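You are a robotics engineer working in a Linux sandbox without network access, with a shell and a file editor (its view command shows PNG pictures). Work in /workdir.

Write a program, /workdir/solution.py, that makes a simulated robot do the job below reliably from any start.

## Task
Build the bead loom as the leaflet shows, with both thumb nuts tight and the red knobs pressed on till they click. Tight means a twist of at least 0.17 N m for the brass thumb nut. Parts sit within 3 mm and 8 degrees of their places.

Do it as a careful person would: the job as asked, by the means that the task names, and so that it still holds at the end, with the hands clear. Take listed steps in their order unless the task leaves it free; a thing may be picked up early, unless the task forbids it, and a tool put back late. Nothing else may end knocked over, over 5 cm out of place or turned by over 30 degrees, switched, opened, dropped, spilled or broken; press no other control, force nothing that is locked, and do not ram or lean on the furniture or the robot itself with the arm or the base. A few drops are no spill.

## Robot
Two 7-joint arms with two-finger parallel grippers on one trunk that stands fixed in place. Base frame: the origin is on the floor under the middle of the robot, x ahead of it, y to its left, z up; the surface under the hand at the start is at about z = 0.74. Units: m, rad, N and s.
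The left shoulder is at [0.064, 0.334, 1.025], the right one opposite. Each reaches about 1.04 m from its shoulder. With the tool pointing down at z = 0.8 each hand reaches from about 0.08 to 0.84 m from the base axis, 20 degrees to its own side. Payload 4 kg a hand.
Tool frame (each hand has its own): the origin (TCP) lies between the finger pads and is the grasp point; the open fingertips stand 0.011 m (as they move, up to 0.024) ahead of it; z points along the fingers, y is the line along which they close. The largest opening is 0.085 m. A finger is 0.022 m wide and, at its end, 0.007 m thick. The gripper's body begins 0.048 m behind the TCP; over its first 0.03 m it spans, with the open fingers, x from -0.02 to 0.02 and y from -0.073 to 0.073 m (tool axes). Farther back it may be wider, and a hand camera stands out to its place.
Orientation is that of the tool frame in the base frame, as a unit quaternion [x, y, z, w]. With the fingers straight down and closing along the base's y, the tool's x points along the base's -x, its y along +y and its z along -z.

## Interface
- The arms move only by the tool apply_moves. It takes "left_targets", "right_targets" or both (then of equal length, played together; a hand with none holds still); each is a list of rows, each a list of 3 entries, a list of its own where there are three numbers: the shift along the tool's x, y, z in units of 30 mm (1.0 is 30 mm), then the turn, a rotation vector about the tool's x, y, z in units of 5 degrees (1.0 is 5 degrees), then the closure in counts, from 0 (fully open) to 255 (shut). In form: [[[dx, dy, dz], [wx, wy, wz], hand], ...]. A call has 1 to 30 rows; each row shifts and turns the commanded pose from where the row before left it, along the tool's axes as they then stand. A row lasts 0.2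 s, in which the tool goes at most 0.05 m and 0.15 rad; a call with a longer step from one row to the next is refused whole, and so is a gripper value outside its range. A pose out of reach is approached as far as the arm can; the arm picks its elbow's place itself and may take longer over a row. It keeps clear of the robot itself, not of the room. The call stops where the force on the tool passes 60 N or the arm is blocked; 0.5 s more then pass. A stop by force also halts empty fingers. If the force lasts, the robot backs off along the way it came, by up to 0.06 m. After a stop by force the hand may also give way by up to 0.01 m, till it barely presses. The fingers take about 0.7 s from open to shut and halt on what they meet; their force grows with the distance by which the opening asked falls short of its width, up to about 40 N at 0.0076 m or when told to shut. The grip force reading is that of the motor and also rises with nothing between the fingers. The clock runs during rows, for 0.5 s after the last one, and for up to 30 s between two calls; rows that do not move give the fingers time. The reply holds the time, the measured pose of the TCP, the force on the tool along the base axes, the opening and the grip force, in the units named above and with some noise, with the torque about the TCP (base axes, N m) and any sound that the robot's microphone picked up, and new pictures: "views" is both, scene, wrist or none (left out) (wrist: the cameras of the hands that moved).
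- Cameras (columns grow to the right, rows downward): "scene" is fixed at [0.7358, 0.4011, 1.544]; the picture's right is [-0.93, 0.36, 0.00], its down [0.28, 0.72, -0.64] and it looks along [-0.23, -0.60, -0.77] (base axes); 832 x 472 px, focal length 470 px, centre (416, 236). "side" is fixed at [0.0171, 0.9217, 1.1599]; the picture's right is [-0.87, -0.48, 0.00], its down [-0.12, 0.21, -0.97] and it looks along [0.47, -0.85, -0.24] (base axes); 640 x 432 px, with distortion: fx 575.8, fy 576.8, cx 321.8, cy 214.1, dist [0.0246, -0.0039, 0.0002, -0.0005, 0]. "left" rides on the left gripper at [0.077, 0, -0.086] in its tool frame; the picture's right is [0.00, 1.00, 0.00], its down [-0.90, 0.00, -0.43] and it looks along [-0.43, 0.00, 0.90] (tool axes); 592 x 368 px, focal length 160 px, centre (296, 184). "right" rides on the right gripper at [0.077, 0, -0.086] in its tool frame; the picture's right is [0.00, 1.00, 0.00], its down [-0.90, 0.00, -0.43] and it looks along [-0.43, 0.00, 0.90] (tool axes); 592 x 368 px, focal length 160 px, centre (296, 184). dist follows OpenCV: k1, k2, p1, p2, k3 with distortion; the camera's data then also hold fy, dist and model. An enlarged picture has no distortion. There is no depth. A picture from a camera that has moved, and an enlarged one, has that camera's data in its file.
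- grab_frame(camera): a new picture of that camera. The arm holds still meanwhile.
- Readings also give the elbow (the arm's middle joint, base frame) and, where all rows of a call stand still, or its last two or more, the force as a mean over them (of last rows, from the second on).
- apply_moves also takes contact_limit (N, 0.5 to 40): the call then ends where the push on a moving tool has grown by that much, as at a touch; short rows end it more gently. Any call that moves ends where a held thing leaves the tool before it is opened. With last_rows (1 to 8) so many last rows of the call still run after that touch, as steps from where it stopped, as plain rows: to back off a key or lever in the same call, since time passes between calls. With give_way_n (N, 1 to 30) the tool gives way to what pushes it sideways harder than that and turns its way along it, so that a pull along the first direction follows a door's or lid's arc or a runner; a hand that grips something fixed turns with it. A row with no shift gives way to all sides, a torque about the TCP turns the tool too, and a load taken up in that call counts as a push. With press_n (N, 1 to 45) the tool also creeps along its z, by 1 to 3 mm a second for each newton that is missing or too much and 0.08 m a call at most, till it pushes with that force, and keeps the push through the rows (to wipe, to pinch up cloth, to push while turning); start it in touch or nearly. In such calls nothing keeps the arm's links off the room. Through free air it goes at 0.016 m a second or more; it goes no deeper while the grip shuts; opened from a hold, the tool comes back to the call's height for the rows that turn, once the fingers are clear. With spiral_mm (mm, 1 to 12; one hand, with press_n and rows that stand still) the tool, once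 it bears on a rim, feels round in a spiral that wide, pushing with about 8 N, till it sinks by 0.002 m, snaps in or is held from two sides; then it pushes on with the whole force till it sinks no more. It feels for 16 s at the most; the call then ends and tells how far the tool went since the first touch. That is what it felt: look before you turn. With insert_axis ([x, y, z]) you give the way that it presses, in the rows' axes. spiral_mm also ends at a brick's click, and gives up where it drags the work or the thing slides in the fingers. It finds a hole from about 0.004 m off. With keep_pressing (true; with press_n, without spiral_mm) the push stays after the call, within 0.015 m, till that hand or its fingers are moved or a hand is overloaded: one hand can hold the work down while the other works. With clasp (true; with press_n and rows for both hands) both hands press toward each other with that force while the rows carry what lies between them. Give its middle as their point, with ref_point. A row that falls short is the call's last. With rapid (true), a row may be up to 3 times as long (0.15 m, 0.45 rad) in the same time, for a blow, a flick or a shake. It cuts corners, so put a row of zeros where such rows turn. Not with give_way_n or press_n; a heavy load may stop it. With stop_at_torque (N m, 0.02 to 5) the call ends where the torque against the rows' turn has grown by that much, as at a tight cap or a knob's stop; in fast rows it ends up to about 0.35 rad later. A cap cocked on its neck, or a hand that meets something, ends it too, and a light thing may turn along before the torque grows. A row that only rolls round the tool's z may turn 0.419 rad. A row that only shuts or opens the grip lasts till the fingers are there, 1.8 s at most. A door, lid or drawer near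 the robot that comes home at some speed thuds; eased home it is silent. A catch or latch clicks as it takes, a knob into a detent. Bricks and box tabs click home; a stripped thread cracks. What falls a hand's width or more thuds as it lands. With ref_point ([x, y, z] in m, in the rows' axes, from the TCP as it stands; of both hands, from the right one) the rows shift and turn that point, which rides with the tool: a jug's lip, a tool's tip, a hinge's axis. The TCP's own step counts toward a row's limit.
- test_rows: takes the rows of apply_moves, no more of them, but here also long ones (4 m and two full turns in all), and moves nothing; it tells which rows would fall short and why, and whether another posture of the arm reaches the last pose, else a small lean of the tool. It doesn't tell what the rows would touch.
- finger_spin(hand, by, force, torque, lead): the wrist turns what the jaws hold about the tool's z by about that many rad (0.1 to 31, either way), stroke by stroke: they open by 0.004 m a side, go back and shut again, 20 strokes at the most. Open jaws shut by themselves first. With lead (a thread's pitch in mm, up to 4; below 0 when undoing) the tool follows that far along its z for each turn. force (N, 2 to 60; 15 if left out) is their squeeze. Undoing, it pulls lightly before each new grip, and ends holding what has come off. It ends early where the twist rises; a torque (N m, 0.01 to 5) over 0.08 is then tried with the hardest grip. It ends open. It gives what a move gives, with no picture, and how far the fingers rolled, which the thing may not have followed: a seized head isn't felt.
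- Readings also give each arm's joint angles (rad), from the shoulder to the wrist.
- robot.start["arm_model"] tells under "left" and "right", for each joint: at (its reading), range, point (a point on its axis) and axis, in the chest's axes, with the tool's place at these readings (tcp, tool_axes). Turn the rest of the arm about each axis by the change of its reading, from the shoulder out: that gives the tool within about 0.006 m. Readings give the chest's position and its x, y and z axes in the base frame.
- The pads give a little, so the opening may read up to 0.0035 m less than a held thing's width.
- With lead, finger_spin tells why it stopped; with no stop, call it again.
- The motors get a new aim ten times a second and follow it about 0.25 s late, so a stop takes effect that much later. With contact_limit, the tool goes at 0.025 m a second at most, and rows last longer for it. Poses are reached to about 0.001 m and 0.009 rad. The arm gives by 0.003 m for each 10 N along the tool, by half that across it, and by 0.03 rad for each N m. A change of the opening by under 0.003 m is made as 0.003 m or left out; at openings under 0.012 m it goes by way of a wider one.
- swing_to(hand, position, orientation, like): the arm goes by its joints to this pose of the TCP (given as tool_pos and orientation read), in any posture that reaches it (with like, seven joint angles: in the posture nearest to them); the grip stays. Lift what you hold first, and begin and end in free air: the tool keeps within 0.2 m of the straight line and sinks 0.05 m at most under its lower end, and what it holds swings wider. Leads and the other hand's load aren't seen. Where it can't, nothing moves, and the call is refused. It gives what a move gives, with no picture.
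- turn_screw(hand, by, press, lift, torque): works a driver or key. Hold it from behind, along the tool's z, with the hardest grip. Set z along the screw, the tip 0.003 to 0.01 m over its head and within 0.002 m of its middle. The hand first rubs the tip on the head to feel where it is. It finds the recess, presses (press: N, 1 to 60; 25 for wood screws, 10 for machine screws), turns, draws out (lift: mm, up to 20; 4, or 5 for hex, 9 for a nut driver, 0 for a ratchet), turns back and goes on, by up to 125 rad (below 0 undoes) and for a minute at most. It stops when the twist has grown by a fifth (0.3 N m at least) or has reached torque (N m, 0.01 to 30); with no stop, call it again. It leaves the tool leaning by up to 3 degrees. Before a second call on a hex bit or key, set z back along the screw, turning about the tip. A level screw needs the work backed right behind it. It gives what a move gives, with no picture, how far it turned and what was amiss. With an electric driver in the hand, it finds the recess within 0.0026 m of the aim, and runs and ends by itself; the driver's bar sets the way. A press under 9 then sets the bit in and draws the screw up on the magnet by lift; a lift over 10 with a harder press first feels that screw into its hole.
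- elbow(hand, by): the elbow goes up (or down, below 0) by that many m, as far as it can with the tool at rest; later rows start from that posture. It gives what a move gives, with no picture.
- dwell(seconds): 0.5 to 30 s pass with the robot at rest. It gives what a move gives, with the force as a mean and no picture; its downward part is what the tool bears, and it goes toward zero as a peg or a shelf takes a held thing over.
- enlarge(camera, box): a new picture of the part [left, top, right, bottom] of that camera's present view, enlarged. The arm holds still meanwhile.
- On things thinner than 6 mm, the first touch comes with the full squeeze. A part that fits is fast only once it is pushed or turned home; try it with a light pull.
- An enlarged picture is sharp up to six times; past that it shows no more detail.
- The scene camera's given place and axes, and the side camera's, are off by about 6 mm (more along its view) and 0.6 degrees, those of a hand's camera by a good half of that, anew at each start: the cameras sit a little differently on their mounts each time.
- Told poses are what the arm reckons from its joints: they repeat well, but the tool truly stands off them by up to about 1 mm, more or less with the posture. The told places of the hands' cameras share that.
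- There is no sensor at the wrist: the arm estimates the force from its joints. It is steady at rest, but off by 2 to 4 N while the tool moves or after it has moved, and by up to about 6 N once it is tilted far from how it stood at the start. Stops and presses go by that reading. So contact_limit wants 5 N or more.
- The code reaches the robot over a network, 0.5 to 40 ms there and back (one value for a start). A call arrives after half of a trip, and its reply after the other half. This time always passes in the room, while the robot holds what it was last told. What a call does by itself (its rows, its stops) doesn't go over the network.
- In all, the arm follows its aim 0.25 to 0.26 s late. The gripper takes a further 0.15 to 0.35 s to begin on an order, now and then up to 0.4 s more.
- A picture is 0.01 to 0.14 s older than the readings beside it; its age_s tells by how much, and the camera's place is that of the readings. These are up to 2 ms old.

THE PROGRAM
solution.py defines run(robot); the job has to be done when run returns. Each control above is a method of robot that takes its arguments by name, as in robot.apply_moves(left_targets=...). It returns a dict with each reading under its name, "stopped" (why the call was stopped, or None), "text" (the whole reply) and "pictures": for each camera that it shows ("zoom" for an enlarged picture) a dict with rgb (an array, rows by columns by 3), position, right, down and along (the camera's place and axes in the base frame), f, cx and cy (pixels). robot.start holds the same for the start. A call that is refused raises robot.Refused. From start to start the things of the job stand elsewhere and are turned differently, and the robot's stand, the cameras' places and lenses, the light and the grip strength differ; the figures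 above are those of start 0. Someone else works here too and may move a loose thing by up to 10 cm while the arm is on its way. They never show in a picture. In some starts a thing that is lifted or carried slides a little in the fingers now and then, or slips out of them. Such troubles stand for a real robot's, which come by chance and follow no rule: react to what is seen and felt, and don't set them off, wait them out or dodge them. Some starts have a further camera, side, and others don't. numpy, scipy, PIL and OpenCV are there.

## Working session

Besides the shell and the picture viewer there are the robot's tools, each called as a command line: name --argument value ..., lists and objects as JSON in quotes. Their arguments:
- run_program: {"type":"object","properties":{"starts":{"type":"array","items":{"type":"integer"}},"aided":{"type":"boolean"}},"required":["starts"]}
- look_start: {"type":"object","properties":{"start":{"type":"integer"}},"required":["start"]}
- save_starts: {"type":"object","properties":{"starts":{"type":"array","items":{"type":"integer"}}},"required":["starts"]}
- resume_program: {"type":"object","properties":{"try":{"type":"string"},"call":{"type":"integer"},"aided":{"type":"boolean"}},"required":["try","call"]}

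Start 0 reads:
time: 0.0
left_tool_pos: [0.3762, -0.0109, 0.9887]
left_orientation: [0.0, 1.0, 0.0, 0.0]
left_wrist_force: [0.0, 0.0, 0.0]
left_ft_torque: [0.0, 0.0, 0.0]
left_grip_width: 0.0852
left_finger_force: 0.1
left_joint angles: [0.777, 0.421, -0.065, 1.513, 0.028, 1.21, 2.297]
left_elbow: [0.186, 0.2142, 1.409]
right_tool_pos: [0.4502, -0.4875, 1.0444]
right_orientation: [0.0, 1.0, 0.0, 0.0]
right_wrist_force: [0.0, 0.0, 0.0]
right_ft_torque: [0.0, 0.0, 0.0]
right_grip_width: 0.0852
right_finger_force: 0.1
right_joint angles: [0.244, 0.346, 0.888, 1.557, -0.272, 1.367, -2.471]
right_elbow: [0.205, -0.302, 1.4189]
chest position: [0.0, -0.0, 1.0247]
chest axes: [[1.0, -0.0002, 0.0], [0.0002, 1.0, 0.0], [0.0, 0.0, 1.0]]
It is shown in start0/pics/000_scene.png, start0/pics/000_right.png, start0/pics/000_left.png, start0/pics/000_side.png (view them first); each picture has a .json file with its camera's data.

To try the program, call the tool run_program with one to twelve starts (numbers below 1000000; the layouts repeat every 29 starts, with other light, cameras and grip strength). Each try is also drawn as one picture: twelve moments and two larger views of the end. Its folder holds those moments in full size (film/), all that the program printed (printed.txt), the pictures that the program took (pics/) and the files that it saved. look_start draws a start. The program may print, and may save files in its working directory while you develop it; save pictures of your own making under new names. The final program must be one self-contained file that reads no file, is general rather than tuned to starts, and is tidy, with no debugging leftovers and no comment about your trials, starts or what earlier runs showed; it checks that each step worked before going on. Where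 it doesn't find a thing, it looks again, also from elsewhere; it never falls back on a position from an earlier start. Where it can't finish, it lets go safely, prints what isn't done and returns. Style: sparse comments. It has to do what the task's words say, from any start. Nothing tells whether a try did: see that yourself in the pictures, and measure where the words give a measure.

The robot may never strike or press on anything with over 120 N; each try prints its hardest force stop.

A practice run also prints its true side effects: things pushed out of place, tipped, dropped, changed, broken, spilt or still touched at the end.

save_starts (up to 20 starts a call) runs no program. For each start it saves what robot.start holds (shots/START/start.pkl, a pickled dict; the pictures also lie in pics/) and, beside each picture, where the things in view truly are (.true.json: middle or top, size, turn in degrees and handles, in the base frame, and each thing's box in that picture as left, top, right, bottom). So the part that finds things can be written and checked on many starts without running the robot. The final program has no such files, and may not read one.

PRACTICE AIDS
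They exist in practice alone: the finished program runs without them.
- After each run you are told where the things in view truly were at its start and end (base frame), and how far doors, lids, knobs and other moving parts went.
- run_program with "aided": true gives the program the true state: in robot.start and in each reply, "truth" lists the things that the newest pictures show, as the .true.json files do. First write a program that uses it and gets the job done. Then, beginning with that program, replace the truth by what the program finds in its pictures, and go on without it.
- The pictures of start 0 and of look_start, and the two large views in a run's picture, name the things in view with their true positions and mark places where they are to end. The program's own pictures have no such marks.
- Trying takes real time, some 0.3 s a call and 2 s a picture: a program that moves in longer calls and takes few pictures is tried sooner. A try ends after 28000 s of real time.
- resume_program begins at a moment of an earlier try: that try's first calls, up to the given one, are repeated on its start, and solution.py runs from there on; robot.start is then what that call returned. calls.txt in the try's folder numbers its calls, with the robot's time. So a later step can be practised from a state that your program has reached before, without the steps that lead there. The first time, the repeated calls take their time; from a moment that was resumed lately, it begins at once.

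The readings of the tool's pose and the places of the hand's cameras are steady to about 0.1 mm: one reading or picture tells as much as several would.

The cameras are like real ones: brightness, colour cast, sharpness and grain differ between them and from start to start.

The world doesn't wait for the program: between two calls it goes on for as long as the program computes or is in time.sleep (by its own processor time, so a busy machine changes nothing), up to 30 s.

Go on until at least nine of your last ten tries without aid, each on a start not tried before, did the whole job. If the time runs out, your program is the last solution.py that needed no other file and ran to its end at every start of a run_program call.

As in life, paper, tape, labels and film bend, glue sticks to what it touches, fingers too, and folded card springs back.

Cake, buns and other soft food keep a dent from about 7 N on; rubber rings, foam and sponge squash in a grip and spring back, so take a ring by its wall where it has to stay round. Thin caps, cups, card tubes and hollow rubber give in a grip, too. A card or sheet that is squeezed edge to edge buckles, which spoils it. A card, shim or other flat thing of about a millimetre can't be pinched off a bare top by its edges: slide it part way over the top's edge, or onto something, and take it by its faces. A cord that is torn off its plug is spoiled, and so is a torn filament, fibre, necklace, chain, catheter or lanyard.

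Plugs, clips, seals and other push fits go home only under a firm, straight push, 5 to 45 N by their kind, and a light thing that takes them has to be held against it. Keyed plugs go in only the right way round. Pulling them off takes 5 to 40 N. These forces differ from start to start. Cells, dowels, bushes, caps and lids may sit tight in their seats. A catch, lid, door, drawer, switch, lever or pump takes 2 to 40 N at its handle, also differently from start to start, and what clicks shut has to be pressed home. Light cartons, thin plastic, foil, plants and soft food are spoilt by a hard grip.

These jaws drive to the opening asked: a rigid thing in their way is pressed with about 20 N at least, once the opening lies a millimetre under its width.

```bash
cd /workdir; ls -laR . | head -60; cat start0/pics/*.json
```

```text
.:
total 16
drwxr-xr-x  4 agent agent 4096 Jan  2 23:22 .
drwxr-xr-x 22 root  root  4096 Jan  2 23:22 ..
drwxr-xr-x  2 agent agent 4096 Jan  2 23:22 pics
drwxr-xr-x  3 agent agent 4096 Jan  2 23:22 start0

./pics:
total 8
drwxr-xr-x 2 agent agent 4096 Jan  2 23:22 .
drwxr-xr-x 4 agent agent 4096 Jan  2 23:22 ..

./start0:
total 12
drwxr-xr-x 3 agent agent 4096 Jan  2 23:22 .
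drwxr-xr-x 4 agent agent 4096 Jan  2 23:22 ..
drwxr-xr-x 2 agent agent 4096 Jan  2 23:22 pics

./start0/pics:
total 1652
drwxr-xr-x 2 agent agent   4096 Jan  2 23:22 .
drwxr-xr-x 3 agent agent   4096 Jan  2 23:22 ..
-rw-r--r-- 1 agent agent    196 Jan  1  1970 000_left.json
-rw-r--r-- 1 agent agent 309788 Jan  1  1970 000_left.png
-rw-r--r-- 1 agent agent    193 Jan  1  1970 000_right.json
-rw-r--r-- 1 agent agent 364850 Jan  1  1970 000_right.png
-rw-r--r-- 1 agent agent    196 Jan  1  1970 000_scene.json
-rw-r--r-- 1 agent agent 602684 Jan  1  1970 000_scene.png
-rw-r--r-- 1 agent agent    274 Jan  1  1970 000_side.json
-rw-r--r-- 1 agent agent 379641 Jan  1  1970 000_side.png
{"position": [0.2994, -0.0099, 1.0742], "right": [0.0013, 1.0, -0.0006], "down": [0.9028, -0.001, 0.4301], "along": [0.4301, -0.001, -0.9028], "f": 160.0, "cx": 296.0, "cy": 184.0, "age_s": 0.034}{"position": [0.3735, -0.4879, 1.1311], "right": [0.0004, 1.0, -0.0012], "down": [0.9029, 0.0002, 0.43], "along": [0.43, -0.0013, -0.9029], "f": 160.0, "cx": 296.0, "cy": 184.0, "age_s": 0.038}{"position": [0.7358, 0.4011, 1.544], "right": [-0.9326, 0.3609, 0.0], "down": [0.2773, 0.7165, -0.6401], "along": [-0.231, -0.5969, -0.7683], "f": 469.9, "cx": 416.0, "cy": 236.0, "age_s": 0.038}{"position": [0.0171, 0.9217, 1.1599], "right": [-0.8747, -0.4847, 0.0], "down": [-0.1187, 0.2143, -0.9695], "along": [0.47, -0.848, -0.245], "f": 575.8, "cx": 321.8, "cy": 214.1, "fy": 576.8, "dist": [0.0246, -0.0039, 0.0002, -0.0005, 0], "model": "radial", "age_s": 0.038}
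```

View /workdir/start0/pics/000_scene.png

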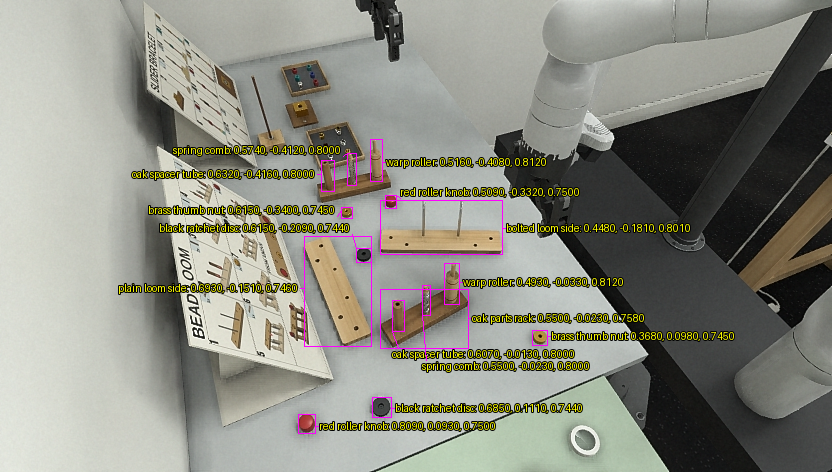

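View /workdir/start0/pics/000_right.png

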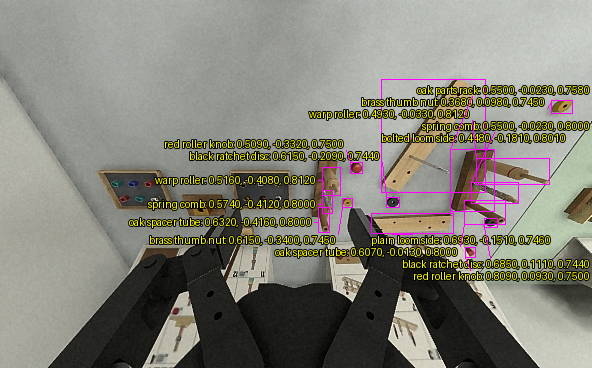

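View /workdir/start0/pics/000_left.png

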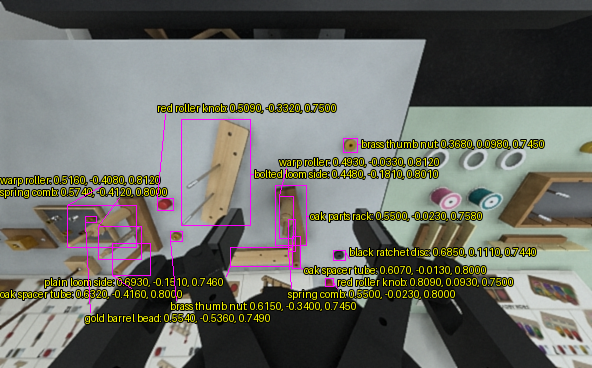

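View /workdir/start0/pics/000_side.png

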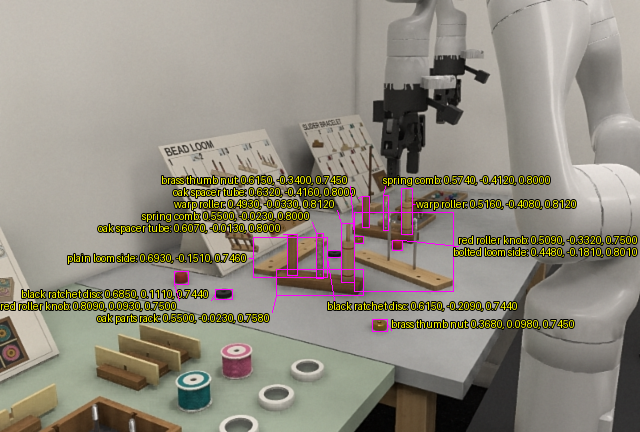

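save_starts --starts '[0,1,2,3,4,5,6,7,8,9,10,11,12,13,14,15,16,17,18,19]'

```text
shots/0: start.pkl, pics/000_scene.true.json, pics/000_right.true.json, pics/000_left.true.json, pics/000_side.true.json
shots/1: start.pkl, pics/000_scene.true.json, pics/000_right.true.json, pics/000_left.true.json, pics/000_side.true.json
shots/2: start.pkl, pics/000_scene.true.json, pics/000_right.true.json, pics/000_left.true.json, pics/000_side.true.json
shots/3: start.pkl, pics/000_scene.true.json, pics/000_right.true.json, pics/000_left.true.json, pics/000_side.true.json
shots/4: start.pkl, pics/000_scene.true.json, pics/000_right.true.json, pics/000_left.true.json, pics/000_side.true.json
shots/5: start.pkl, pics/000_scene.true.json, pics/000_right.true.json, pics/000_left.true.json, pics/000_side.true.json
shots/6: start.pkl, pics/000_scene.true.json, pics/000_right.true.json, pics/000_left.true.json, pics/000_side.true.json
shots/7: start.pkl, pics/000_scene.true.json, pics/000_right.true.json, pics/000_left.true.json, pics/000_side.true.json
shots/8: start.pkl, pics/000_scene.true.json, pics/000_right.true.json, pics/000_left.true.json, pics/000_side.true.json
shots/9: start.pkl, pics/000_scene.true.json, pics/000_right.true.json, pics/000_left.true.json, pics/000_side.true.json
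shots/10: start.pkl, pics/000_scene.true.json, pics/000_right.true.json, pics/000_left.true.json, pics/000_side.true.json
shots/11: start.pkl, pics/000_scene.true.json, pics/000_right.true.json, pics/000_left.true.json, pics/000_side.true.json
shots/12: start.pkl, pics/000_scene.true.json, pics/000_right.true.json, pics/000_left.true.json, pics/000_side.true.json
shots/13: start.pkl, pics/000_scene.true.json, pics/000_right.true.json, pics/000_left.true.json, pics/000_side.true.json
shots/14: start.pkl, pics/000_scene.true.json, pics/000_right.true.json, pics/000_left.true.json, pics/000_side.true.json
shots/15: start.pkl, pics/000_scene.true.json, pics/000_right.true.json, pics/000_left.true.json, pics/000_side.true.json
shots/16: start.pkl, pics/000_scene.true.json, pics/000_right.true.json, pics/000_left.true.json, pics/000_side.true.json
shots/17: start.pkl, pics/000_scene.true.json, pics/000_right.true.json, pics/000_left.true.json, pics/000_side.true.json
shots/18: start.pkl, pics/000_scene.true.json, pics/000_right.true.json, pics/000_left.true.json, pics/000_side.true.json
shots/19: start.pkl, pics/000_scene.true.json, pics/000_right.true.json, pics/000_left.true.json, pics/000_side.true.json
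```

```bash
cd /workdir; nproc; free -g; python3 -V; python3 -c "import cv2, scipy, numpy; print(cv2.__version__, scipy.__version__, numpy.__version__)"; pip list 2>/dev/null; which gcc g++ cc
```

```text
2
               total        used        free      shared  buff/cache   available
Mem:               3           0           3           0           0           3
Swap:              0           0           0
Python 3.13.15
4.12.0 1.16.1 2.3.5which: no gcc in (/usr/local/sbin:/usr/local/bin:/usr/sbin:/usr/bin:/sbin:/bin)
which: no g++ in (/usr/local/sbin:/usr/local/bin:/usr/sbin:/usr/bin:/sbin:/bin)
which: no cc in (/usr/local/sbin:/usr/local/bin:/usr/sbin:/usr/bin:/sbin:/bin)
```

save_starts --starts '[20,21,22,23,24,25,26,27,28]'

```text
shots/20: start.pkl, pics/000_scene.true.json, pics/000_right.true.json, pics/000_left.true.json, pics/000_side.true.json
shots/21: start.pkl, pics/000_scene.true.json, pics/000_right.true.json, pics/000_left.true.json, pics/000_side.true.json
shots/22: start.pkl, pics/000_scene.true.json, pics/000_right.true.json, pics/000_left.true.json, pics/000_side.true.json
shots/23: start.pkl, pics/000_scene.true.json, pics/000_right.true.json, pics/000_left.true.json, pics/000_side.true.json
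shots/24: start.pkl, pics/000_scene.true.json, pics/000_right.true.json, pics/000_left.true.json, pics/000_side.true.json
shots/25: start.pkl, pics/000_scene.true.json, pics/000_right.true.json, pics/000_left.true.json, pics/000_side.true.json
shots/26: start.pkl, pics/000_scene.true.json, pics/000_right.true.json, pics/000_left.true.json, pics/000_side.true.json
shots/27: start.pkl, pics/000_scene.true.json, pics/000_right.true.json, pics/000_left.true.json, pics/000_side.true.json
shots/28: start.pkl, pics/000_scene.true.json, pics/000_right.true.json, pics/000_left.true.json, pics/000_side.true.json
```

```bash
cd /workdir; ls shots/0/pics; cat shots/0/pics/000_scene.true.json; python3 -c "
import pickle
s=pickle.load(open('shots/0/start.pkl','rb'))
for k,v in s.items():
    if k!='pictures': print(k,':',v)
for k,v in s['pictures'].items(): print(k,{a:(b if a!='rgb' else b.shape) for a,b in v.items()})
"
```

```text
000_left.json
000_left.png
000_left.true.json
000_right.json
000_right.png
000_right.true.json
000_scene.json
000_scene.png
000_scene.true.json
000_side.json
000_side.png
000_side.true.json
{"time_s": 0.0, "things": [{"name": "bolted loom side", "centre": [0.448, -0.181, 0.801], "size": [0.26, 0.056, 0.122], "yaw": -22.0, "tilt": 0, "foot_top_z": [0.74, 0.862], "box": [380, 200, 502, 254]}, {"name": "plain loom side", "centre": [0.693, -0.151, 0.746], "size": [0.26, 0.056, 0.012], "yaw": -87.0, "tilt": 0, "foot_top_z": [0.74, 0.752], "box": [304, 236, 371, 346]}, {"name": "oak spacer tube", "centre": [0.607, -0.013, 0.8], "size": [0.018, 0.018, 0.08], "yaw": -80.0, "tilt": 0, "foot_top_z": [0.76, 0.84], "box": [392, 300, 404, 331]}, {"name": "spring comb", "centre": [0.55, -0.023, 0.8], "size": [0.014, 0.014, 0.101], "yaw": -80.0, "tilt": 0, "foot_top_z":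 [0.749, 0.85], "box": [422, 285, 430, 315]}, {"name": "warp roller", "centre": [0.493, -0.033, 0.812], "size": [0.024, 0.024, 0.125], "yaw": -80.0, "tilt": 0, "foot_top_z": [0.749, 0.874], "box": [444, 263, 459, 304]}, {"name": "black ratchet disc", "centre": [0.685, 0.111, 0.744], "size": [0.032, 0.032, 0.009], "yaw": -73.0, "tilt": 0, "foot_top_z": [0.74, 0.749], "box": [372, 397, 391, 417]}, {"name": "oak spacer tube", "centre": [0.632, -0.416, 0.8], "size": [0.018, 0.018, 0.08], "yaw": -94.0, "tilt": 0, "foot_top_z": [0.76, 0.84], "box": [321, 160, 334, 191]}, {"name": "spring comb", "centre": [0.574, -0.412, 0.8], "size": [0.014, 0.014, 0.101], "yaw": -94.0, "tilt": 0, "foot_top_z": [0.749, 0.85], "box": [347, 153, 356, 185]}, {"name": "warp roller", "centre": [0.516, -0.408, 0.812], "size": [0.024, 0.024, 0.125], "yaw": -94.0, "tilt": 0, "foot_top_z": [0.749, 0.874], "box": [370, 139, 382, 181]}, {"name": "black ratchet disc", "centre": [0.615, -0.209, 0.744], "size": [0.032, 0.032, 0.009], "yaw": -19.0, "tilt": 0, "foot_top_z": [0.74, 0.749], "box": [356, 248, 371, 262]}, {"name": "brass thumb nut", "centre": [0.368, 0.098, 0.745], "size": [0.025, 0.025, 0.011], "yaw": 139.0, "tilt": 0, "foot_top_z": [0.74, 0.751], "box": [532, 330, 547, 345]}, {"name": "red roller knob", "centre": [0.809, 0.093, 0.75], "size": [0.026, 0.026, 0.02], "yaw": 109.0, "tilt": 0, "foot_top_z": [0.74, 0.76], "box": [298, 414, 315, 433]}, {"name": "brass thumb nut", "centre": [0.615, -0.34, 0.745], "size": [0.025, 0.025, 0.011], "yaw": 101.0, "tilt": 0, "foot_top_z": [0.74, 0.751], "box": [341, 207, 352, 218]}, {"name": "red roller knob", "centre": [0.509, -0.332, 0.75], "size": [0.026, 0.026, 0.02], "yaw": -153.0, "tilt": 0, "foot_top_z": [0.74, 0.76], "box": [385, 195, 396, 208]}, {"name":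 "oak parts rack", "centre": [0.55, -0.023, 0.758], "size": [0.046, 0.17, 0.036], "yaw": -80.0, "tilt": 0, "foot_top_z": [0.74, 0.776], "box": [380, 289, 468, 348]}, {"name": "gold barrel bead", "centre": [0.554, -0.536, 0.749], "size": [0.016, 0.012, 0.011], "yaw": -110.0, "tilt": 0, "foot_top_z": [0.744, 0.755]}]}stopped : None
text : time: 0.0
left_tool_pos: [0.3762, -0.0109, 0.9887]
left_orientation: [0.0, 1.0, 0.0, 0.0]
left_wrist_force: [0.0, 0.0, 0.0]
left_ft_torque: [0.0, 0.0, 0.0]
left_grip_width: 0.0852
left_finger_force: 0.1
left_joint angles: [0.777, 0.421, -0.065, 1.513, 0.028, 1.21, 2.297]
left_elbow: [0.186, 0.2142, 1.409]
right_tool_pos: [0.4502, -0.4875, 1.0444]
right_orientation: [0.0, 1.0, 0.0, 0.0]
right_wrist_force: [0.0, 0.0, 0.0]
right_ft_torque: [0.0, 0.0, 0.0]
right_grip_width: 0.0852
right_finger_force: 0.1
right_joint angles: [0.244, 0.346, 0.888, 1.557, -0.272, 1.367, -2.471]
right_elbow: [0.205, -0.302, 1.4189]
chest position: [0.0, -0.0, 1.0247]
chest axes: [[1.0, -0.0002, 0.0], [0.0002, 1.0, 0.0], [0.0, 0.0, 1.0]]
time : 0.0
left_tool_pos : [0.3762, -0.0109, 0.9887]
left_orientation : [0.0, 1.0, 0.0, 0.0]
left_wrist_force : [0.0, 0.0, 0.0]
left_ft_torque : [0.0, 0.0, 0.0]
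left_grip_width : 0.0852
left_finger_force : 0.1
left_joint angles : [0.777, 0.421, -0.065, 1.513, 0.028, 1.21, 2.297]
left_elbow : [0.186, 0.2142, 1.409]
right_tool_pos : [0.4502, -0.4875, 1.0444]
right_orientation : [0.0, 1.0, 0.0, 0.0]
right_wrist_force : [0.0, 0.0, 0.0]
right_ft_torque : [0.0, 0.0, 0.0]
right_grip_width : 0.0852
right_finger_force : 0.1
right_joint angles : [0.244, 0.346, 0.888, 1.557, -0.272, 1.367, -2.471]
right_elbow : [0.205, -0.302, 1.4189]
chest position : [0.0, -0.0, 1.0247]
chest axes : [[1.0, -0.0002, 0.0], [0.0002, 1.0, 0.0], [0.0, 0.0, 1.0]]
arm_model : {'left': {'at': [0.77685, 0.42028, -0.06405, 1.51268, 0.02862, 1.20951, 2.2965], 'range': [[-3.05433, 3.05433], [-2.19911, 2.19911], [-3.05433, 3.05433], [0.03491, 2.53073], [-3.05433, 3.05433], [-2.04204, 2.04204], [-3.05433, 3.05433]], 'point': [[0.06, 0.33, -0.1284], [0.0638, 0.3338, 0.0], [0.1294, 0.2782, 0.1921], [0.1859, 0.2138, 0.3843], [0.3106, 0.0636, 0.3108], [0.3762, -0.0106, 0.2734], [0.3762, -0.0107, 0.1059]], 'axis': [[0.0, 0.0, -1.0], [0.7011, 0.7131, 0.0], [0.2909, -0.286, 0.913], [0.7413, 0.6707, -0.0261], [0.6207, -0.6998, -0.3535], [0.7483, 0.6634, 0.0006], [0.0005, 0.0004, -1.0]], 'slides': [False, False, False, False, False, False, False], 'tcp': [0.3762, -0.0106, -0.0361], 'tool_axes': [[-1.0, 0.0003, -0.0005], [0.0003, 1.0, 0.0003], [0.0005, 0.0004, -1.0]]}, 'right': {'at': [0.24504, 0.34627, 0.88802, 1.55753, -0.27227, 1.36729, -2.47208], 'range': [[-3.05433, 3.05433], [-2.19911, 2.19911], [-3.05433, 3.05433], [0.03491, 2.53073], [-3.05433, 3.05433], [-2.04204, 2.04204], [-3.05433, 3.05433]], 'point': [[0.06, -0.33, -0.1284], [0.0613, -0.3352, 0.0], [0.1321, -0.3241, 0.1979], [0.2049, -0.3017, 0.3941], [0.3686, -0.4233, 0.3504], [0.4501, -0.4875, 0.329], [0.4503, -0.4874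, 0.1615]], 'axis': [[0.0, 0.0, 1.0], [-0.2427, 0.9701, 0.0], [-0.3293, -0.0824, -0.9406], [0.5548, 0.7892, -0.2633], [-0.7683, 0.6074, 0.2018], [0.6202, 0.7844, 0.0001], [-0.0003, 0.0001, 1.0]], 'slides': [False, False, False, False, False, False, False], 'tcp': [0.4503, -0.4874, 0.0195], 'tool_axes': [[-1.0, -0.0005, -0.0003], [-0.0005, 1.0, -0.0001], [0.0003, -0.0001, -1.0]]}}
scene {'position': array([0.7358, 0.4011, 1.544 ]), 'right': array([-0.9326,  0.3609,  0.    ]), 'down': array([ 0.2773,  0.7165, -0.6401]), 'along': array([-0.231 , -0.5969, -0.7683]), 'f': 469.9, 'cx': 416.0, 'cy': 236.0, 'age_s': 0.038, 'rgb': (472, 832, 3)}
right {'position': array([ 0.3735, -0.4879,  1.1311]), 'right': array([ 4.0e-04,  1.0e+00, -1.2e-03]), 'down': array([9.029e-01, 2.000e-04, 4.300e-01]), 'along': array([ 0.43  , -0.0013, -0.9029]), 'f': 160.0, 'cx': 296.0, 'cy': 184.0, 'age_s': 0.038, 'rgb': (368, 592, 3)}
left {'position': array([ 0.2994, -0.0099,  1.0742]), 'right': array([ 1.3e-03,  1.0e+00, -6.0e-04]), 'down': array([ 0.9028, -0.001 ,  0.4301]), 'along': array([ 0.4301, -0.001 , -0.9028]), 'f': 160.0, 'cx': 296.0, 'cy': 184.0, 'age_s': 0.034, 'rgb': (368, 592, 3)}
side {'position': array([0.0171, 0.9217, 1.1599]), 'right': array([-0.8747, -0.4847,  0.    ]), 'down': array([-0.1187,  0.2143, -0.9695]), 'along': array([ 0.47 , -0.848, -0.245]), 'f': 575.8, 'cx': 321.8, 'cy': 214.1, 'fy': 576.8, 'dist': array([ 0.0246, -0.0039,  0.0002, -0.0005,  0.    ]), 'model': 'radial', 'age_s': 0.038, 'rgb': (432, 640, 3)}
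```

```bash
cd /workdir; mkdir -p tmp; cat > tmp/mont.py <<'E'
import pickle, numpy as np, cv2
from PIL import Image
for k in range(0,29,6):
    ims=[]
    for i in range(k,min(29,k+6)):
        s=pickle.load(open(f'shots/{i}/start.pkl','rb'))
        im=s['pictures']['scene']['rgb'].copy()
        p=s['pictures']['scene']
        print(i,im.shape,p['position'],p['along'],p['f'],list(s['pictures']),s['left_tool_pos'],s['right_tool_pos'],s['chest position'], s['pictures']['left']['f'],s['pictures']['left']['rgb'].shape, [ 'dist' in s['pictures'][c] for c in s['pictures']])
        im=cv2.resize(im,(832,472))
        cv2.putText(im,str(i),(10,30),0,1,(255,0,0),2)
        ims.append(im)
    while len(ims)<6: ims.append(ims[0]*0)
    Image.fromarray(np.vstack([np.hstack(ims[j:j+2]) for j in (0,2,4)])).save(f'tmp/m{k}.png')
E
python3 tmp/mont.py
cat > solution.py <<'E'
import numpy as np
def run(robot):
    r=robot.enlarge(camera='scene',box=[140,140,350,400])
    r=robot.enlarge(camera='side',box=[150,120,330,290])
    r=robot.enlarge(camera='scene',box=[370,185,510,265])
    r=robot.enlarge(camera='scene',box=[370,255,490,355])
    r=robot.enlarge(camera='scene',box=[290,230,400,355])
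    r=robot.enlarge(camera='side',box=[265,215,375,300])
    r=robot.enlarge(camera='side',box=[355,180,460,300])
    r=robot.enlarge(camera='scene',box=[290,380,400,440])
    r=robot.enlarge(camera='scene',box=[510,315,570,360])
    r=robot.enlarge(camera='left',box=[170,110,270,230])
    print({k:(v if k!='rgb' else v.shape) for k,v in r['pictures']['zoom'].items()})
    print(r['text'])
    print(r.keys())
    print(dir(robot))
E
```

```text
0 (472, 832, 3) [0.7358 0.4011 1.544 ] [-0.231  -0.5969 -0.7683] 469.9 ['scene', 'right', 'left', 'side'] [0.3762, -0.0109, 0.9887] [0.4502, -0.4875, 1.0444] [0.0, -0.0, 1.0247] 160.0 (368, 592, 3) [False, False, False, True]
1 (472, 832, 3) [ 0.0686 -0.8376  1.3733] [ 0.5142  0.6881 -0.512 ] 648.4 ['scene', 'right', 'left', 'side'] [0.376, 0.0058, 0.9916] [0.4552, -0.4313, 1.0757] [0.0, -0.0001, 1.0246] 160.0 (368, 592, 3) [False, False, False, True]
2 (472, 832, 3) [ 0.0936 -0.8573  1.9211] [ 0.3243  0.5063 -0.7991] 648.4 ['scene', 'right', 'left', 'side'] [0.5348, 0.0967, 1.0015] [0.5281, -0.4267, 1.0293] [-0.0002, -0.0002, 1.0248] 160.0 (368, 592, 3) [False, False, False, True]
3 (472, 832, 3) [-1.1000e-03 -6.5160e-01  1.4806e+00] [ 0.563   0.4925 -0.6637] 576.3 ['scene', 'right', 'left', 'side'] [0.5198, 0.4505, 0.9986] [0.5186, -0.5453, 1.0083] [-0.0001, 0.0, 1.0248] 160.0 (368, 592, 3) [False, False, False, True]
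4 (472, 832, 3) [ 0.6763 -0.8368  1.5864] [-0.0814  0.6279 -0.774 ] 535.1 ['scene', 'right', 'left', 'side'] [0.5111, 0.4783, 1.0575] [0.4853, -0.4922, 1.0048] [-0.0001, -0.0001, 1.025] 160.0 (368, 592, 3) [False, False, False, True]
5 (472, 832, 3) [ 0.784  -0.752   1.6879] [-0.2525  0.4396 -0.8619] 468.6 ['scene', 'right', 'left', 'side'] [0.5188, 0.4507, 1.0028] [0.4255, -0.5704, 1.0129] [-0.0001, 0.0, 1.0247] 160.0 (368, 592, 3) [False, False, False, True]
6 (472, 832, 3) [0.089  0.3758 1.7091] [ 0.5222 -0.3883 -0.7593] 640.8 ['scene', 'right', 'left', 'side'] [0.5135, 0.4729, 1.0816] [0.4735, -0.584, 1.0498] [0.0001, 0.0001, 1.0249] 160.0 (368, 592, 3) [False, False, False, True]
7 (472, 832, 3) [0.6079 0.5927 1.9397] [-0.0588 -0.5434 -0.8374] 648.4 ['scene', 'right', 'left', 'side'] [0.3731, -0.0458, 1.0238] [0.4794, -0.5806, 1.0174] [-0.0, -0.0002, 1.0247] 160.0 (368, 592, 3) [False, False, False, True]
8 (472, 832, 3) [0.0654 0.3603 1.7314] [ 0.4714 -0.4358 -0.7667] 557.5 ['scene', 'right', 'left', 'side'] [0.5188, 0.451, 1.0259] [0.402, -0.5257, 1.0894] [0.0, 0.0001, 1.0248] 160.0 (368, 592, 3) [False, False, False, True]
9 (472, 832, 3) [0.2676 0.5389 1.3887] [ 0.3667 -0.7561 -0.5421] 640.9 ['scene', 'right', 'left', 'side'] [0.5396, -0.0647, 1.0727] [0.4741, -0.5149, 1.0327] [0.0001, 0.0, 1.0248] 160.0 (368, 592, 3) [False, False, False, True]
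10 (472, 832, 3) [0.2825 0.5615 1.3769] [ 0.2377 -0.7738 -0.5872] 567.5 ['scene', 'right', 'left', 'side'] [0.3756, -0.0227, 1.0367] [0.4565, -0.4898, 1.0888] [0.0, -0.0001, 1.0249] 160.0 (368, 592, 3) [False, False, False, True]
11 (472, 832, 3) [0.5768 0.7193 1.6504] [-0.085  -0.7392 -0.6681] 648.4 ['scene', 'right', 'left', 'side'] [0.494, 0.5239, 0.987] [0.4622, -0.4591, 1.031] [-0.0001, -0.0002, 1.0247] 160.0 (368, 592, 3) [False, False, False, True]
12 (472, 832, 3) [0.3664 0.4305 1.455 ] [ 0.249  -0.703  -0.6662] 512.7 ['scene', 'right', 'left', 'side'] [0.3748, -0.0307, 1.039] [0.4208, -0.4986, 1.0875] [0.0001, -0.0, 1.0249] 160.0 (368, 592, 3) [False, False, False, True]
13 (472, 832, 3) [ 0.0823 -0.8448  1.3691] [ 0.513   0.6797 -0.5243] 648.4 ['scene', 'right', 'left', 'side'] [0.3766, -0.0034, 1.0853] [0.5026, -0.5877, 1.0129] [-0.0, 0.0001, 1.0247] 160.0 (368, 592, 3) [False, False, False, True]
14 (472, 832, 3) [0.1088 0.6983 1.4368] [ 0.5108 -0.6984 -0.5013] 648.4 ['scene', 'right', 'left', 'side'] [0.5152, 0.466, 1.0124] [0.4244, -0.4615, 1.0653] [-0.0001, -0.0, 1.0249] 160.0 (368, 592, 3) [False, False, False, True]
15 (472, 832, 3) [0.1337 0.6858 1.4979] [ 0.4834 -0.6186 -0.6194] 648.4 ['scene', 'right', 'left', 'side'] [0.503, 0.4999, 1.0291] [0.4882, -0.526, 1.0637] [0.0, 0.0, 1.0248] 160.0 (368, 592, 3) [False, False, False, True]
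16 (472, 832, 3) [0.2311 0.5266 1.4162] [ 0.3187 -0.7462 -0.5845] 582.4 ['scene', 'right', 'left', 'side'] [0.3742, -0.0392, 1.0709] [0.4872, -0.5735, 1.0089] [0.0001, -0.0, 1.0246] 160.0 (368, 592, 3) [False, False, False, True]
17 (472, 832, 3) [0.8672 0.8645 1.9648] [-0.2095 -0.6214 -0.755 ] 648.4 ['scene', 'right', 'left', 'side'] [0.4991, 0.5114, 1.022] [0.4743, -0.4335, 1.0606] [0.0, -0.0, 1.0248] 160.0 (368, 592, 3) [False, False, False, True]
18 (472, 832, 3) [ 0.9152 -0.6307  1.6175] [-0.3313  0.4256 -0.8421] 459.3 ['scene', 'right', 'left', 'side'] [0.5419, 0.046, 1.0659] [0.4935, -0.5251, 1.0061] [-0.0, 0.0001, 1.0247] 160.0 (368, 592, 3) [False, False, False, True]
19 (472, 832, 3) [0.4632 0.6806 1.8886] [ 0.0345 -0.63   -0.7758] 648.4 ['scene', 'right', 'left', 'side'] [0.3739, -0.0433, 1.0464] [0.4708, -0.4128, 1.0517] [-0.0001, 0.0, 1.0247] 160.0 (368, 592, 3) [False, False, False, True]
20 (472, 832, 3) [0.4557 0.3697 1.6363] [ 0.047  -0.5734 -0.818 ] 456.5 ['scene', 'right', 'left', 'side'] [0.3756, -0.0233, 1.0158] [0.4805, -0.4772, 1.0462] [0.0002, -0.0002, 1.0249] 160.0 (368, 592, 3) [False, False, False, True]
21 (472, 832, 3) [0.2798 0.5371 1.4757] [ 0.2924 -0.7362 -0.6103] 648.4 ['scene', 'right', 'left', 'side'] [0.3761, -0.0075, 1.0] [0.4704, -0.4149, 1.0115] [0.0, -0.0001, 1.0247] 160.0 (368, 592, 3) [False, False, False, True]
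22 (472, 832, 3) [ 0.8131 -0.8144  1.4193] [-0.3013  0.6727 -0.6758] 519.6 ['scene', 'right', 'left', 'side'] [0.4929, 0.5253, 0.9843] [0.4434, -0.4755, 1.0694] [0.0001, 0.0, 1.0247] 160.0 (368, 592, 3) [False, False, False, True]
23 (472, 832, 3) [0.4091 0.5334 1.3281] [ 0.1129 -0.83   -0.5463] 560.5 ['scene', 'right', 'left', 'side'] [0.4561, 0.0576, 1.0041] [0.4825, -0.3675, 1.0143] [0.0001, -0.0001, 1.0249] 160.0 (368, 592, 3) [False, False, False, True]
24 (472, 832, 3) [ 0.0979 -0.726   1.4955] [ 0.4609  0.5616 -0.6872] 528.5 ['scene', 'right', 'left', 'side'] [0.3755, -0.0251, 1.0255] [0.475, -0.5142, 1.0894] [-0.0, 0.0002, 1.0248] 160.0 (368, 592, 3) [False, False, False, True]
25 (472, 832, 3) [0.2473 0.4519 1.3746] [ 0.3288 -0.7361 -0.5917] 648.4 ['scene', 'right', 'left', 'side'] [0.4526, -0.0809, 1.0893] [0.3556, -0.538, 1.0154] [-0.0, 0.0, 1.0246] 160.0 (368, 592, 3) [False, False, False, True]
26 (472, 832, 3) [ 0.886  -0.6588  1.5456] [-0.4182  0.4309 -0.7997] 483.8 ['scene', 'right', 'left', 'side'] [0.375, 0.0222, 1.0121] [0.4419, -0.4452, 1.0571] [0.0, -0.0, 1.0248] 160.0 (368, 592, 3) [False, False, False, True]
27 (472, 832, 3) [0.8083 0.436  1.5789] [-0.2561 -0.5774 -0.7753] 528.3 ['scene', 'right', 'left', 'side'] [0.457, 0.0512, 0.9818] [0.4839, -0.3992, 1.0397] [0.0001, -0.0001, 1.0247] 160.0 (368, 592, 3) [False, False, False, True]
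28 (472, 832, 3) [ 0.3992 -0.7855  1.4899] [ 0.279   0.7082 -0.6486] 648.4 ['scene', 'right', 'left', 'side'] [0.5353, 0.0936, 0.9913] [0.4307, -0.3319, 1.0803] [0.0, 0.0001, 1.0249] 160.0 (368, 592, 3) [False, False, False, True]
```

run_program --starts '[0]' --aided true

```text
start 0: the program ran to its end; ended at 0 s after 10 calls; force stops 0; side effects: none; picture: runs/003_start0/film.png
truly, at the start (base frame, m): bolted loom side middle [0.448, -0.181, 0.801], turned -22.0 degrees; plain loom side middle [0.693, -0.151, 0.746], turned -87.0 degrees; oak spacer tube middle [0.607, -0.013, 0.8], turned -80.0 degrees; spring comb middle [0.55, -0.023, 0.8], turned -80.0 degrees; warp roller middle [0.493, -0.033, 0.812], turned -80.0 degrees; black ratchet disc middle [0.685, 0.111, 0.744], turned -73.0 degrees; oak spacer tube middle [0.632, -0.416, 0.8], turned -94.0 degrees; spring comb middle [0.574, -0.412, 0.8], turned -94.0 degrees; warp roller middle [0.516, -0.408, 0.812], turned -94.0 degrees; black ratchet disc middle [0.615, -0.209, 0.744], turned -19.0 degrees; brass thumb nut middle [0.368, 0.098, 0.745], turned 139.0 degrees; red roller knob middle [0.809, 0.093, 0.75], turned 109.0 degrees; brass thumb nut middle [0.615, -0.34, 0.745], turned 101.0 degrees; red roller knob middle [0.509, -0.332, 0.75], turned -153.0 degrees; oak parts rack middle [0.55, -0.023, 0.758], turned -80.0 degrees; gold barrel bead middle [0.554, -0.536, 0.749], turned -110.0 degrees
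truly, at the end (base frame, m): bolted loom side middle [0.448, -0.181, 0.801], turned -22.0 degrees; plain loom side middle [0.693, -0.151, 0.746], turned -87.0 degrees; oak spacer tube middle [0.607, -0.013, 0.8], turned -80.0 degrees; spring comb middle [0.55, -0.023, 0.8], turned -80.0 degrees; warp roller middle [0.493, -0.033, 0.812], turned -80.0 degrees; black ratchet disc middle [0.685, 0.111, 0.744], turned -73.0 degrees; oak spacer tube middle [0.632, -0.416, 0.8], turned -94.0 degrees; spring comb middle [0.574, -0.412, 0.8], turned -94.0 degrees; warp roller middle [0.516, -0.408, 0.812], turned -94.0 degrees; black ratchet disc middle [0.615, -0.209, 0.744], turned -19.0 degrees; brass thumb nut middle [0.368, 0.098, 0.745], turned 139.0 degrees; red roller knob middle [0.809, 0.093, 0.75], turned 109.0 degrees; brass thumb nut middle [0.615, -0.34, 0.745], turned 101.0 degrees; red roller knob middle [0.509, -0.332, 0.75], turned -153.0 degrees; oak parts rack middle [0.55, -0.023, 0.758], turned -80.0 degrees; gold barrel bead middle [0.554, -0.536, 0.749], turned -110.0 degrees
{'position': array([ 0.2994, -0.0098,  1.0742]), 'right': array([ 9.e-04,  1.e+00, -5.e-04]), 'down': array([ 9.028e-01, -7.000e-04,  4.301e-01]), 'along': array([ 4.301e-01, -8.000e-04, -9.028e-01]), 'f': 490.6, 'cx': 529.1, 'cy': 226.9, 'age_s': 0.033, 'rgb': (368, 592, 3)}
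3.07 times; it has an f, cx and cy of its own
dict_keys(['stopped', 'text', '3.07 times; it has an f, cx and cy of its own', 'truth', 'pictures'])
['Refused', '__class__', '__copy__', '__deepcopy__', '__delattr__', '__dict__', '__dir__', '__doc__', '__eq__', '__firstlineno__', '__format__', '__ge__', '__getattr__', '__getattribute__', '__getstate__', '__gt__', '__hash__', '__init__', '__init_subclass__', '__le__', '__lt__', '__module__', '__ne__', '__new__', '__reduce__', '__reduce_ex__', '__repr__', '__setattr__', '__sizeof__', '__static_attributes__', '__str__', '__subclasshook__', '__weakref__', '_answer', '_n', 'start']
```

```bash
cd /workdir; ls -R runs/003_start0; cat runs/003_start0/calls.txt
```

```text
runs/003_start0:
calls.txt
film
film.png
pics
printed.txt
solution.py

runs/003_start0/film:
00_0s.png
01_0s.png
02_0s.png
03_0s.png
04_0s.png
05_0s.png
06_0s.png
07_0s.png
08_0s.png
09_0s.png
10_0s.png
11_0s.png

runs/003_start0/pics:
000_left.json
000_left.png
000_right.json
000_right.png
000_scene.json
000_scene.png
000_side.json
000_side.png
001_zoom.json
001_zoom.png
002_zoom.json
002_zoom.png
003_zoom.json
003_zoom.png
004_zoom.json
004_zoom.png
005_zoom.json
005_zoom.png
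006_zoom.json
006_zoom.png
007_zoom.json
007_zoom.png
008_zoom.json
008_zoom.png
009_zoom.json
009_zoom.png
010_zoom.json
010_zoom.png
1 0.1 s enlarge
2 0.1 s enlarge
3 0.1 s enlarge
4 0.2 s enlarge
5 0.2 s enlarge
6 0.2 s enlarge
7 0.3 s enlarge
8 0.3 s enlarge
9 0.4 s enlarge
10 0.4 s enlarge
```

View /workdir/tmp/m0.png

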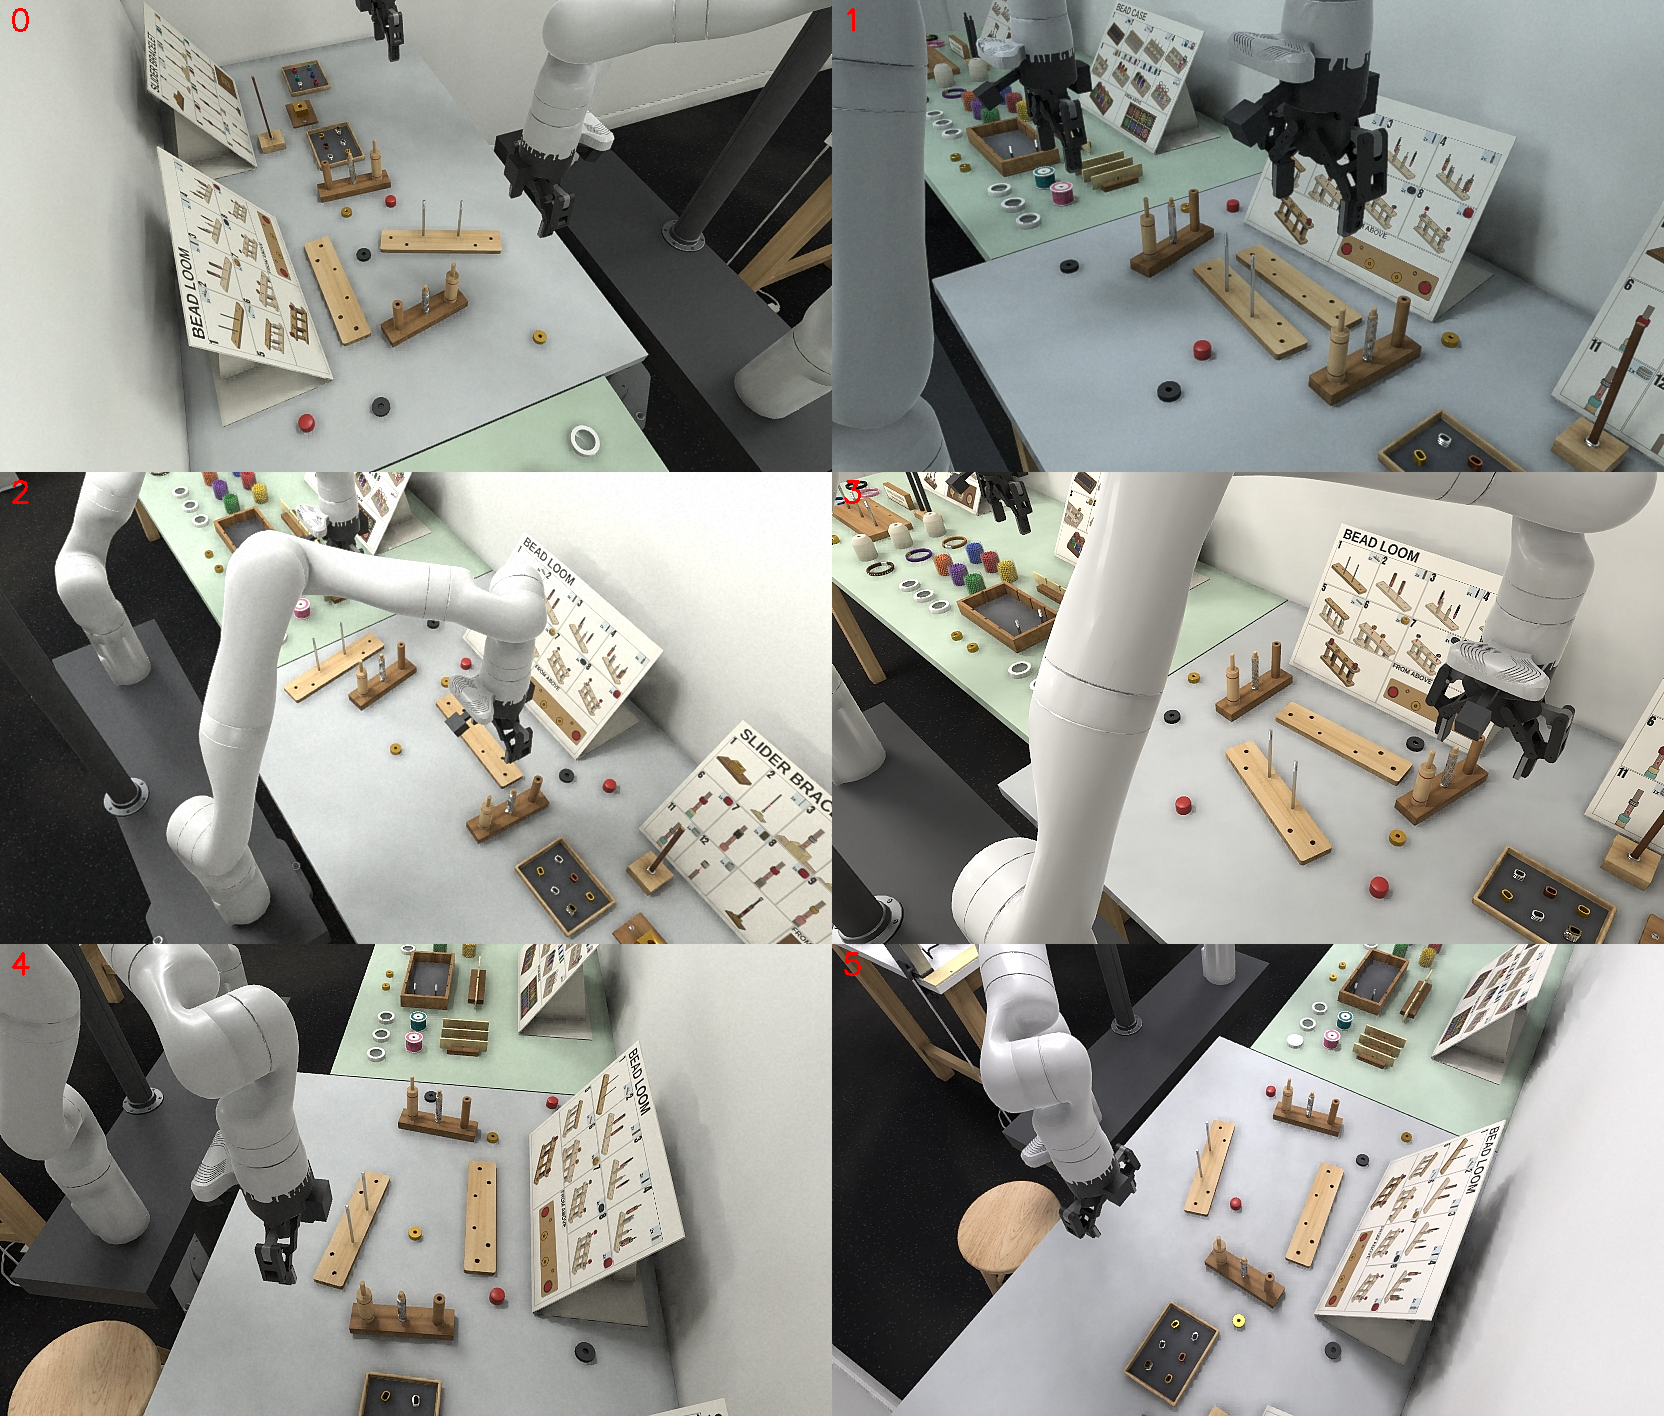

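```bash
cd /workdir; cat > tmp/tile.py <<'E'
import sys, numpy as np, cv2
from PIL import Image
def tile(files,out,cols=2,w=800):
    ims=[]
    for f in files:
        im=np.array(Image.open(f).convert('RGB')) if isinstance(f,str) else f
        h=int(im.shape[0]*w/im.shape[1]); im=cv2.resize(im,(w,h),interpolation=cv2.INTER_AREA if w<im.shape[1] else cv2.INTER_CUBIC)
        if isinstance(f,str): cv2.putText(im,f.split('/')[-1][:-4],(5,18),0,0.55,(255,0,255),2)
        ims.append(im)
    H=max(i.shape[0] for i in ims)
    ims=[np.pad(i,((0,H-i.shape[0]),(0,0),(0,0))) for i in ims]
    while len(ims)%cols: ims.append(ims[0]*0)
    Image.fromarray(np.vstack([np.hstack(ims[j:j+cols]) for j in range(0,len(ims),cols)])).save(out)
if __name__=='__main__':
    tile(sys.argv[4:],sys.argv[1],int(sys.argv[2]),int(sys.argv[3]))
E
python3 tmp/tile.py tmp/a.png 3 600 runs/003_start0/pics/00[1-9]_zoom.png
```

```text
(no output)
```

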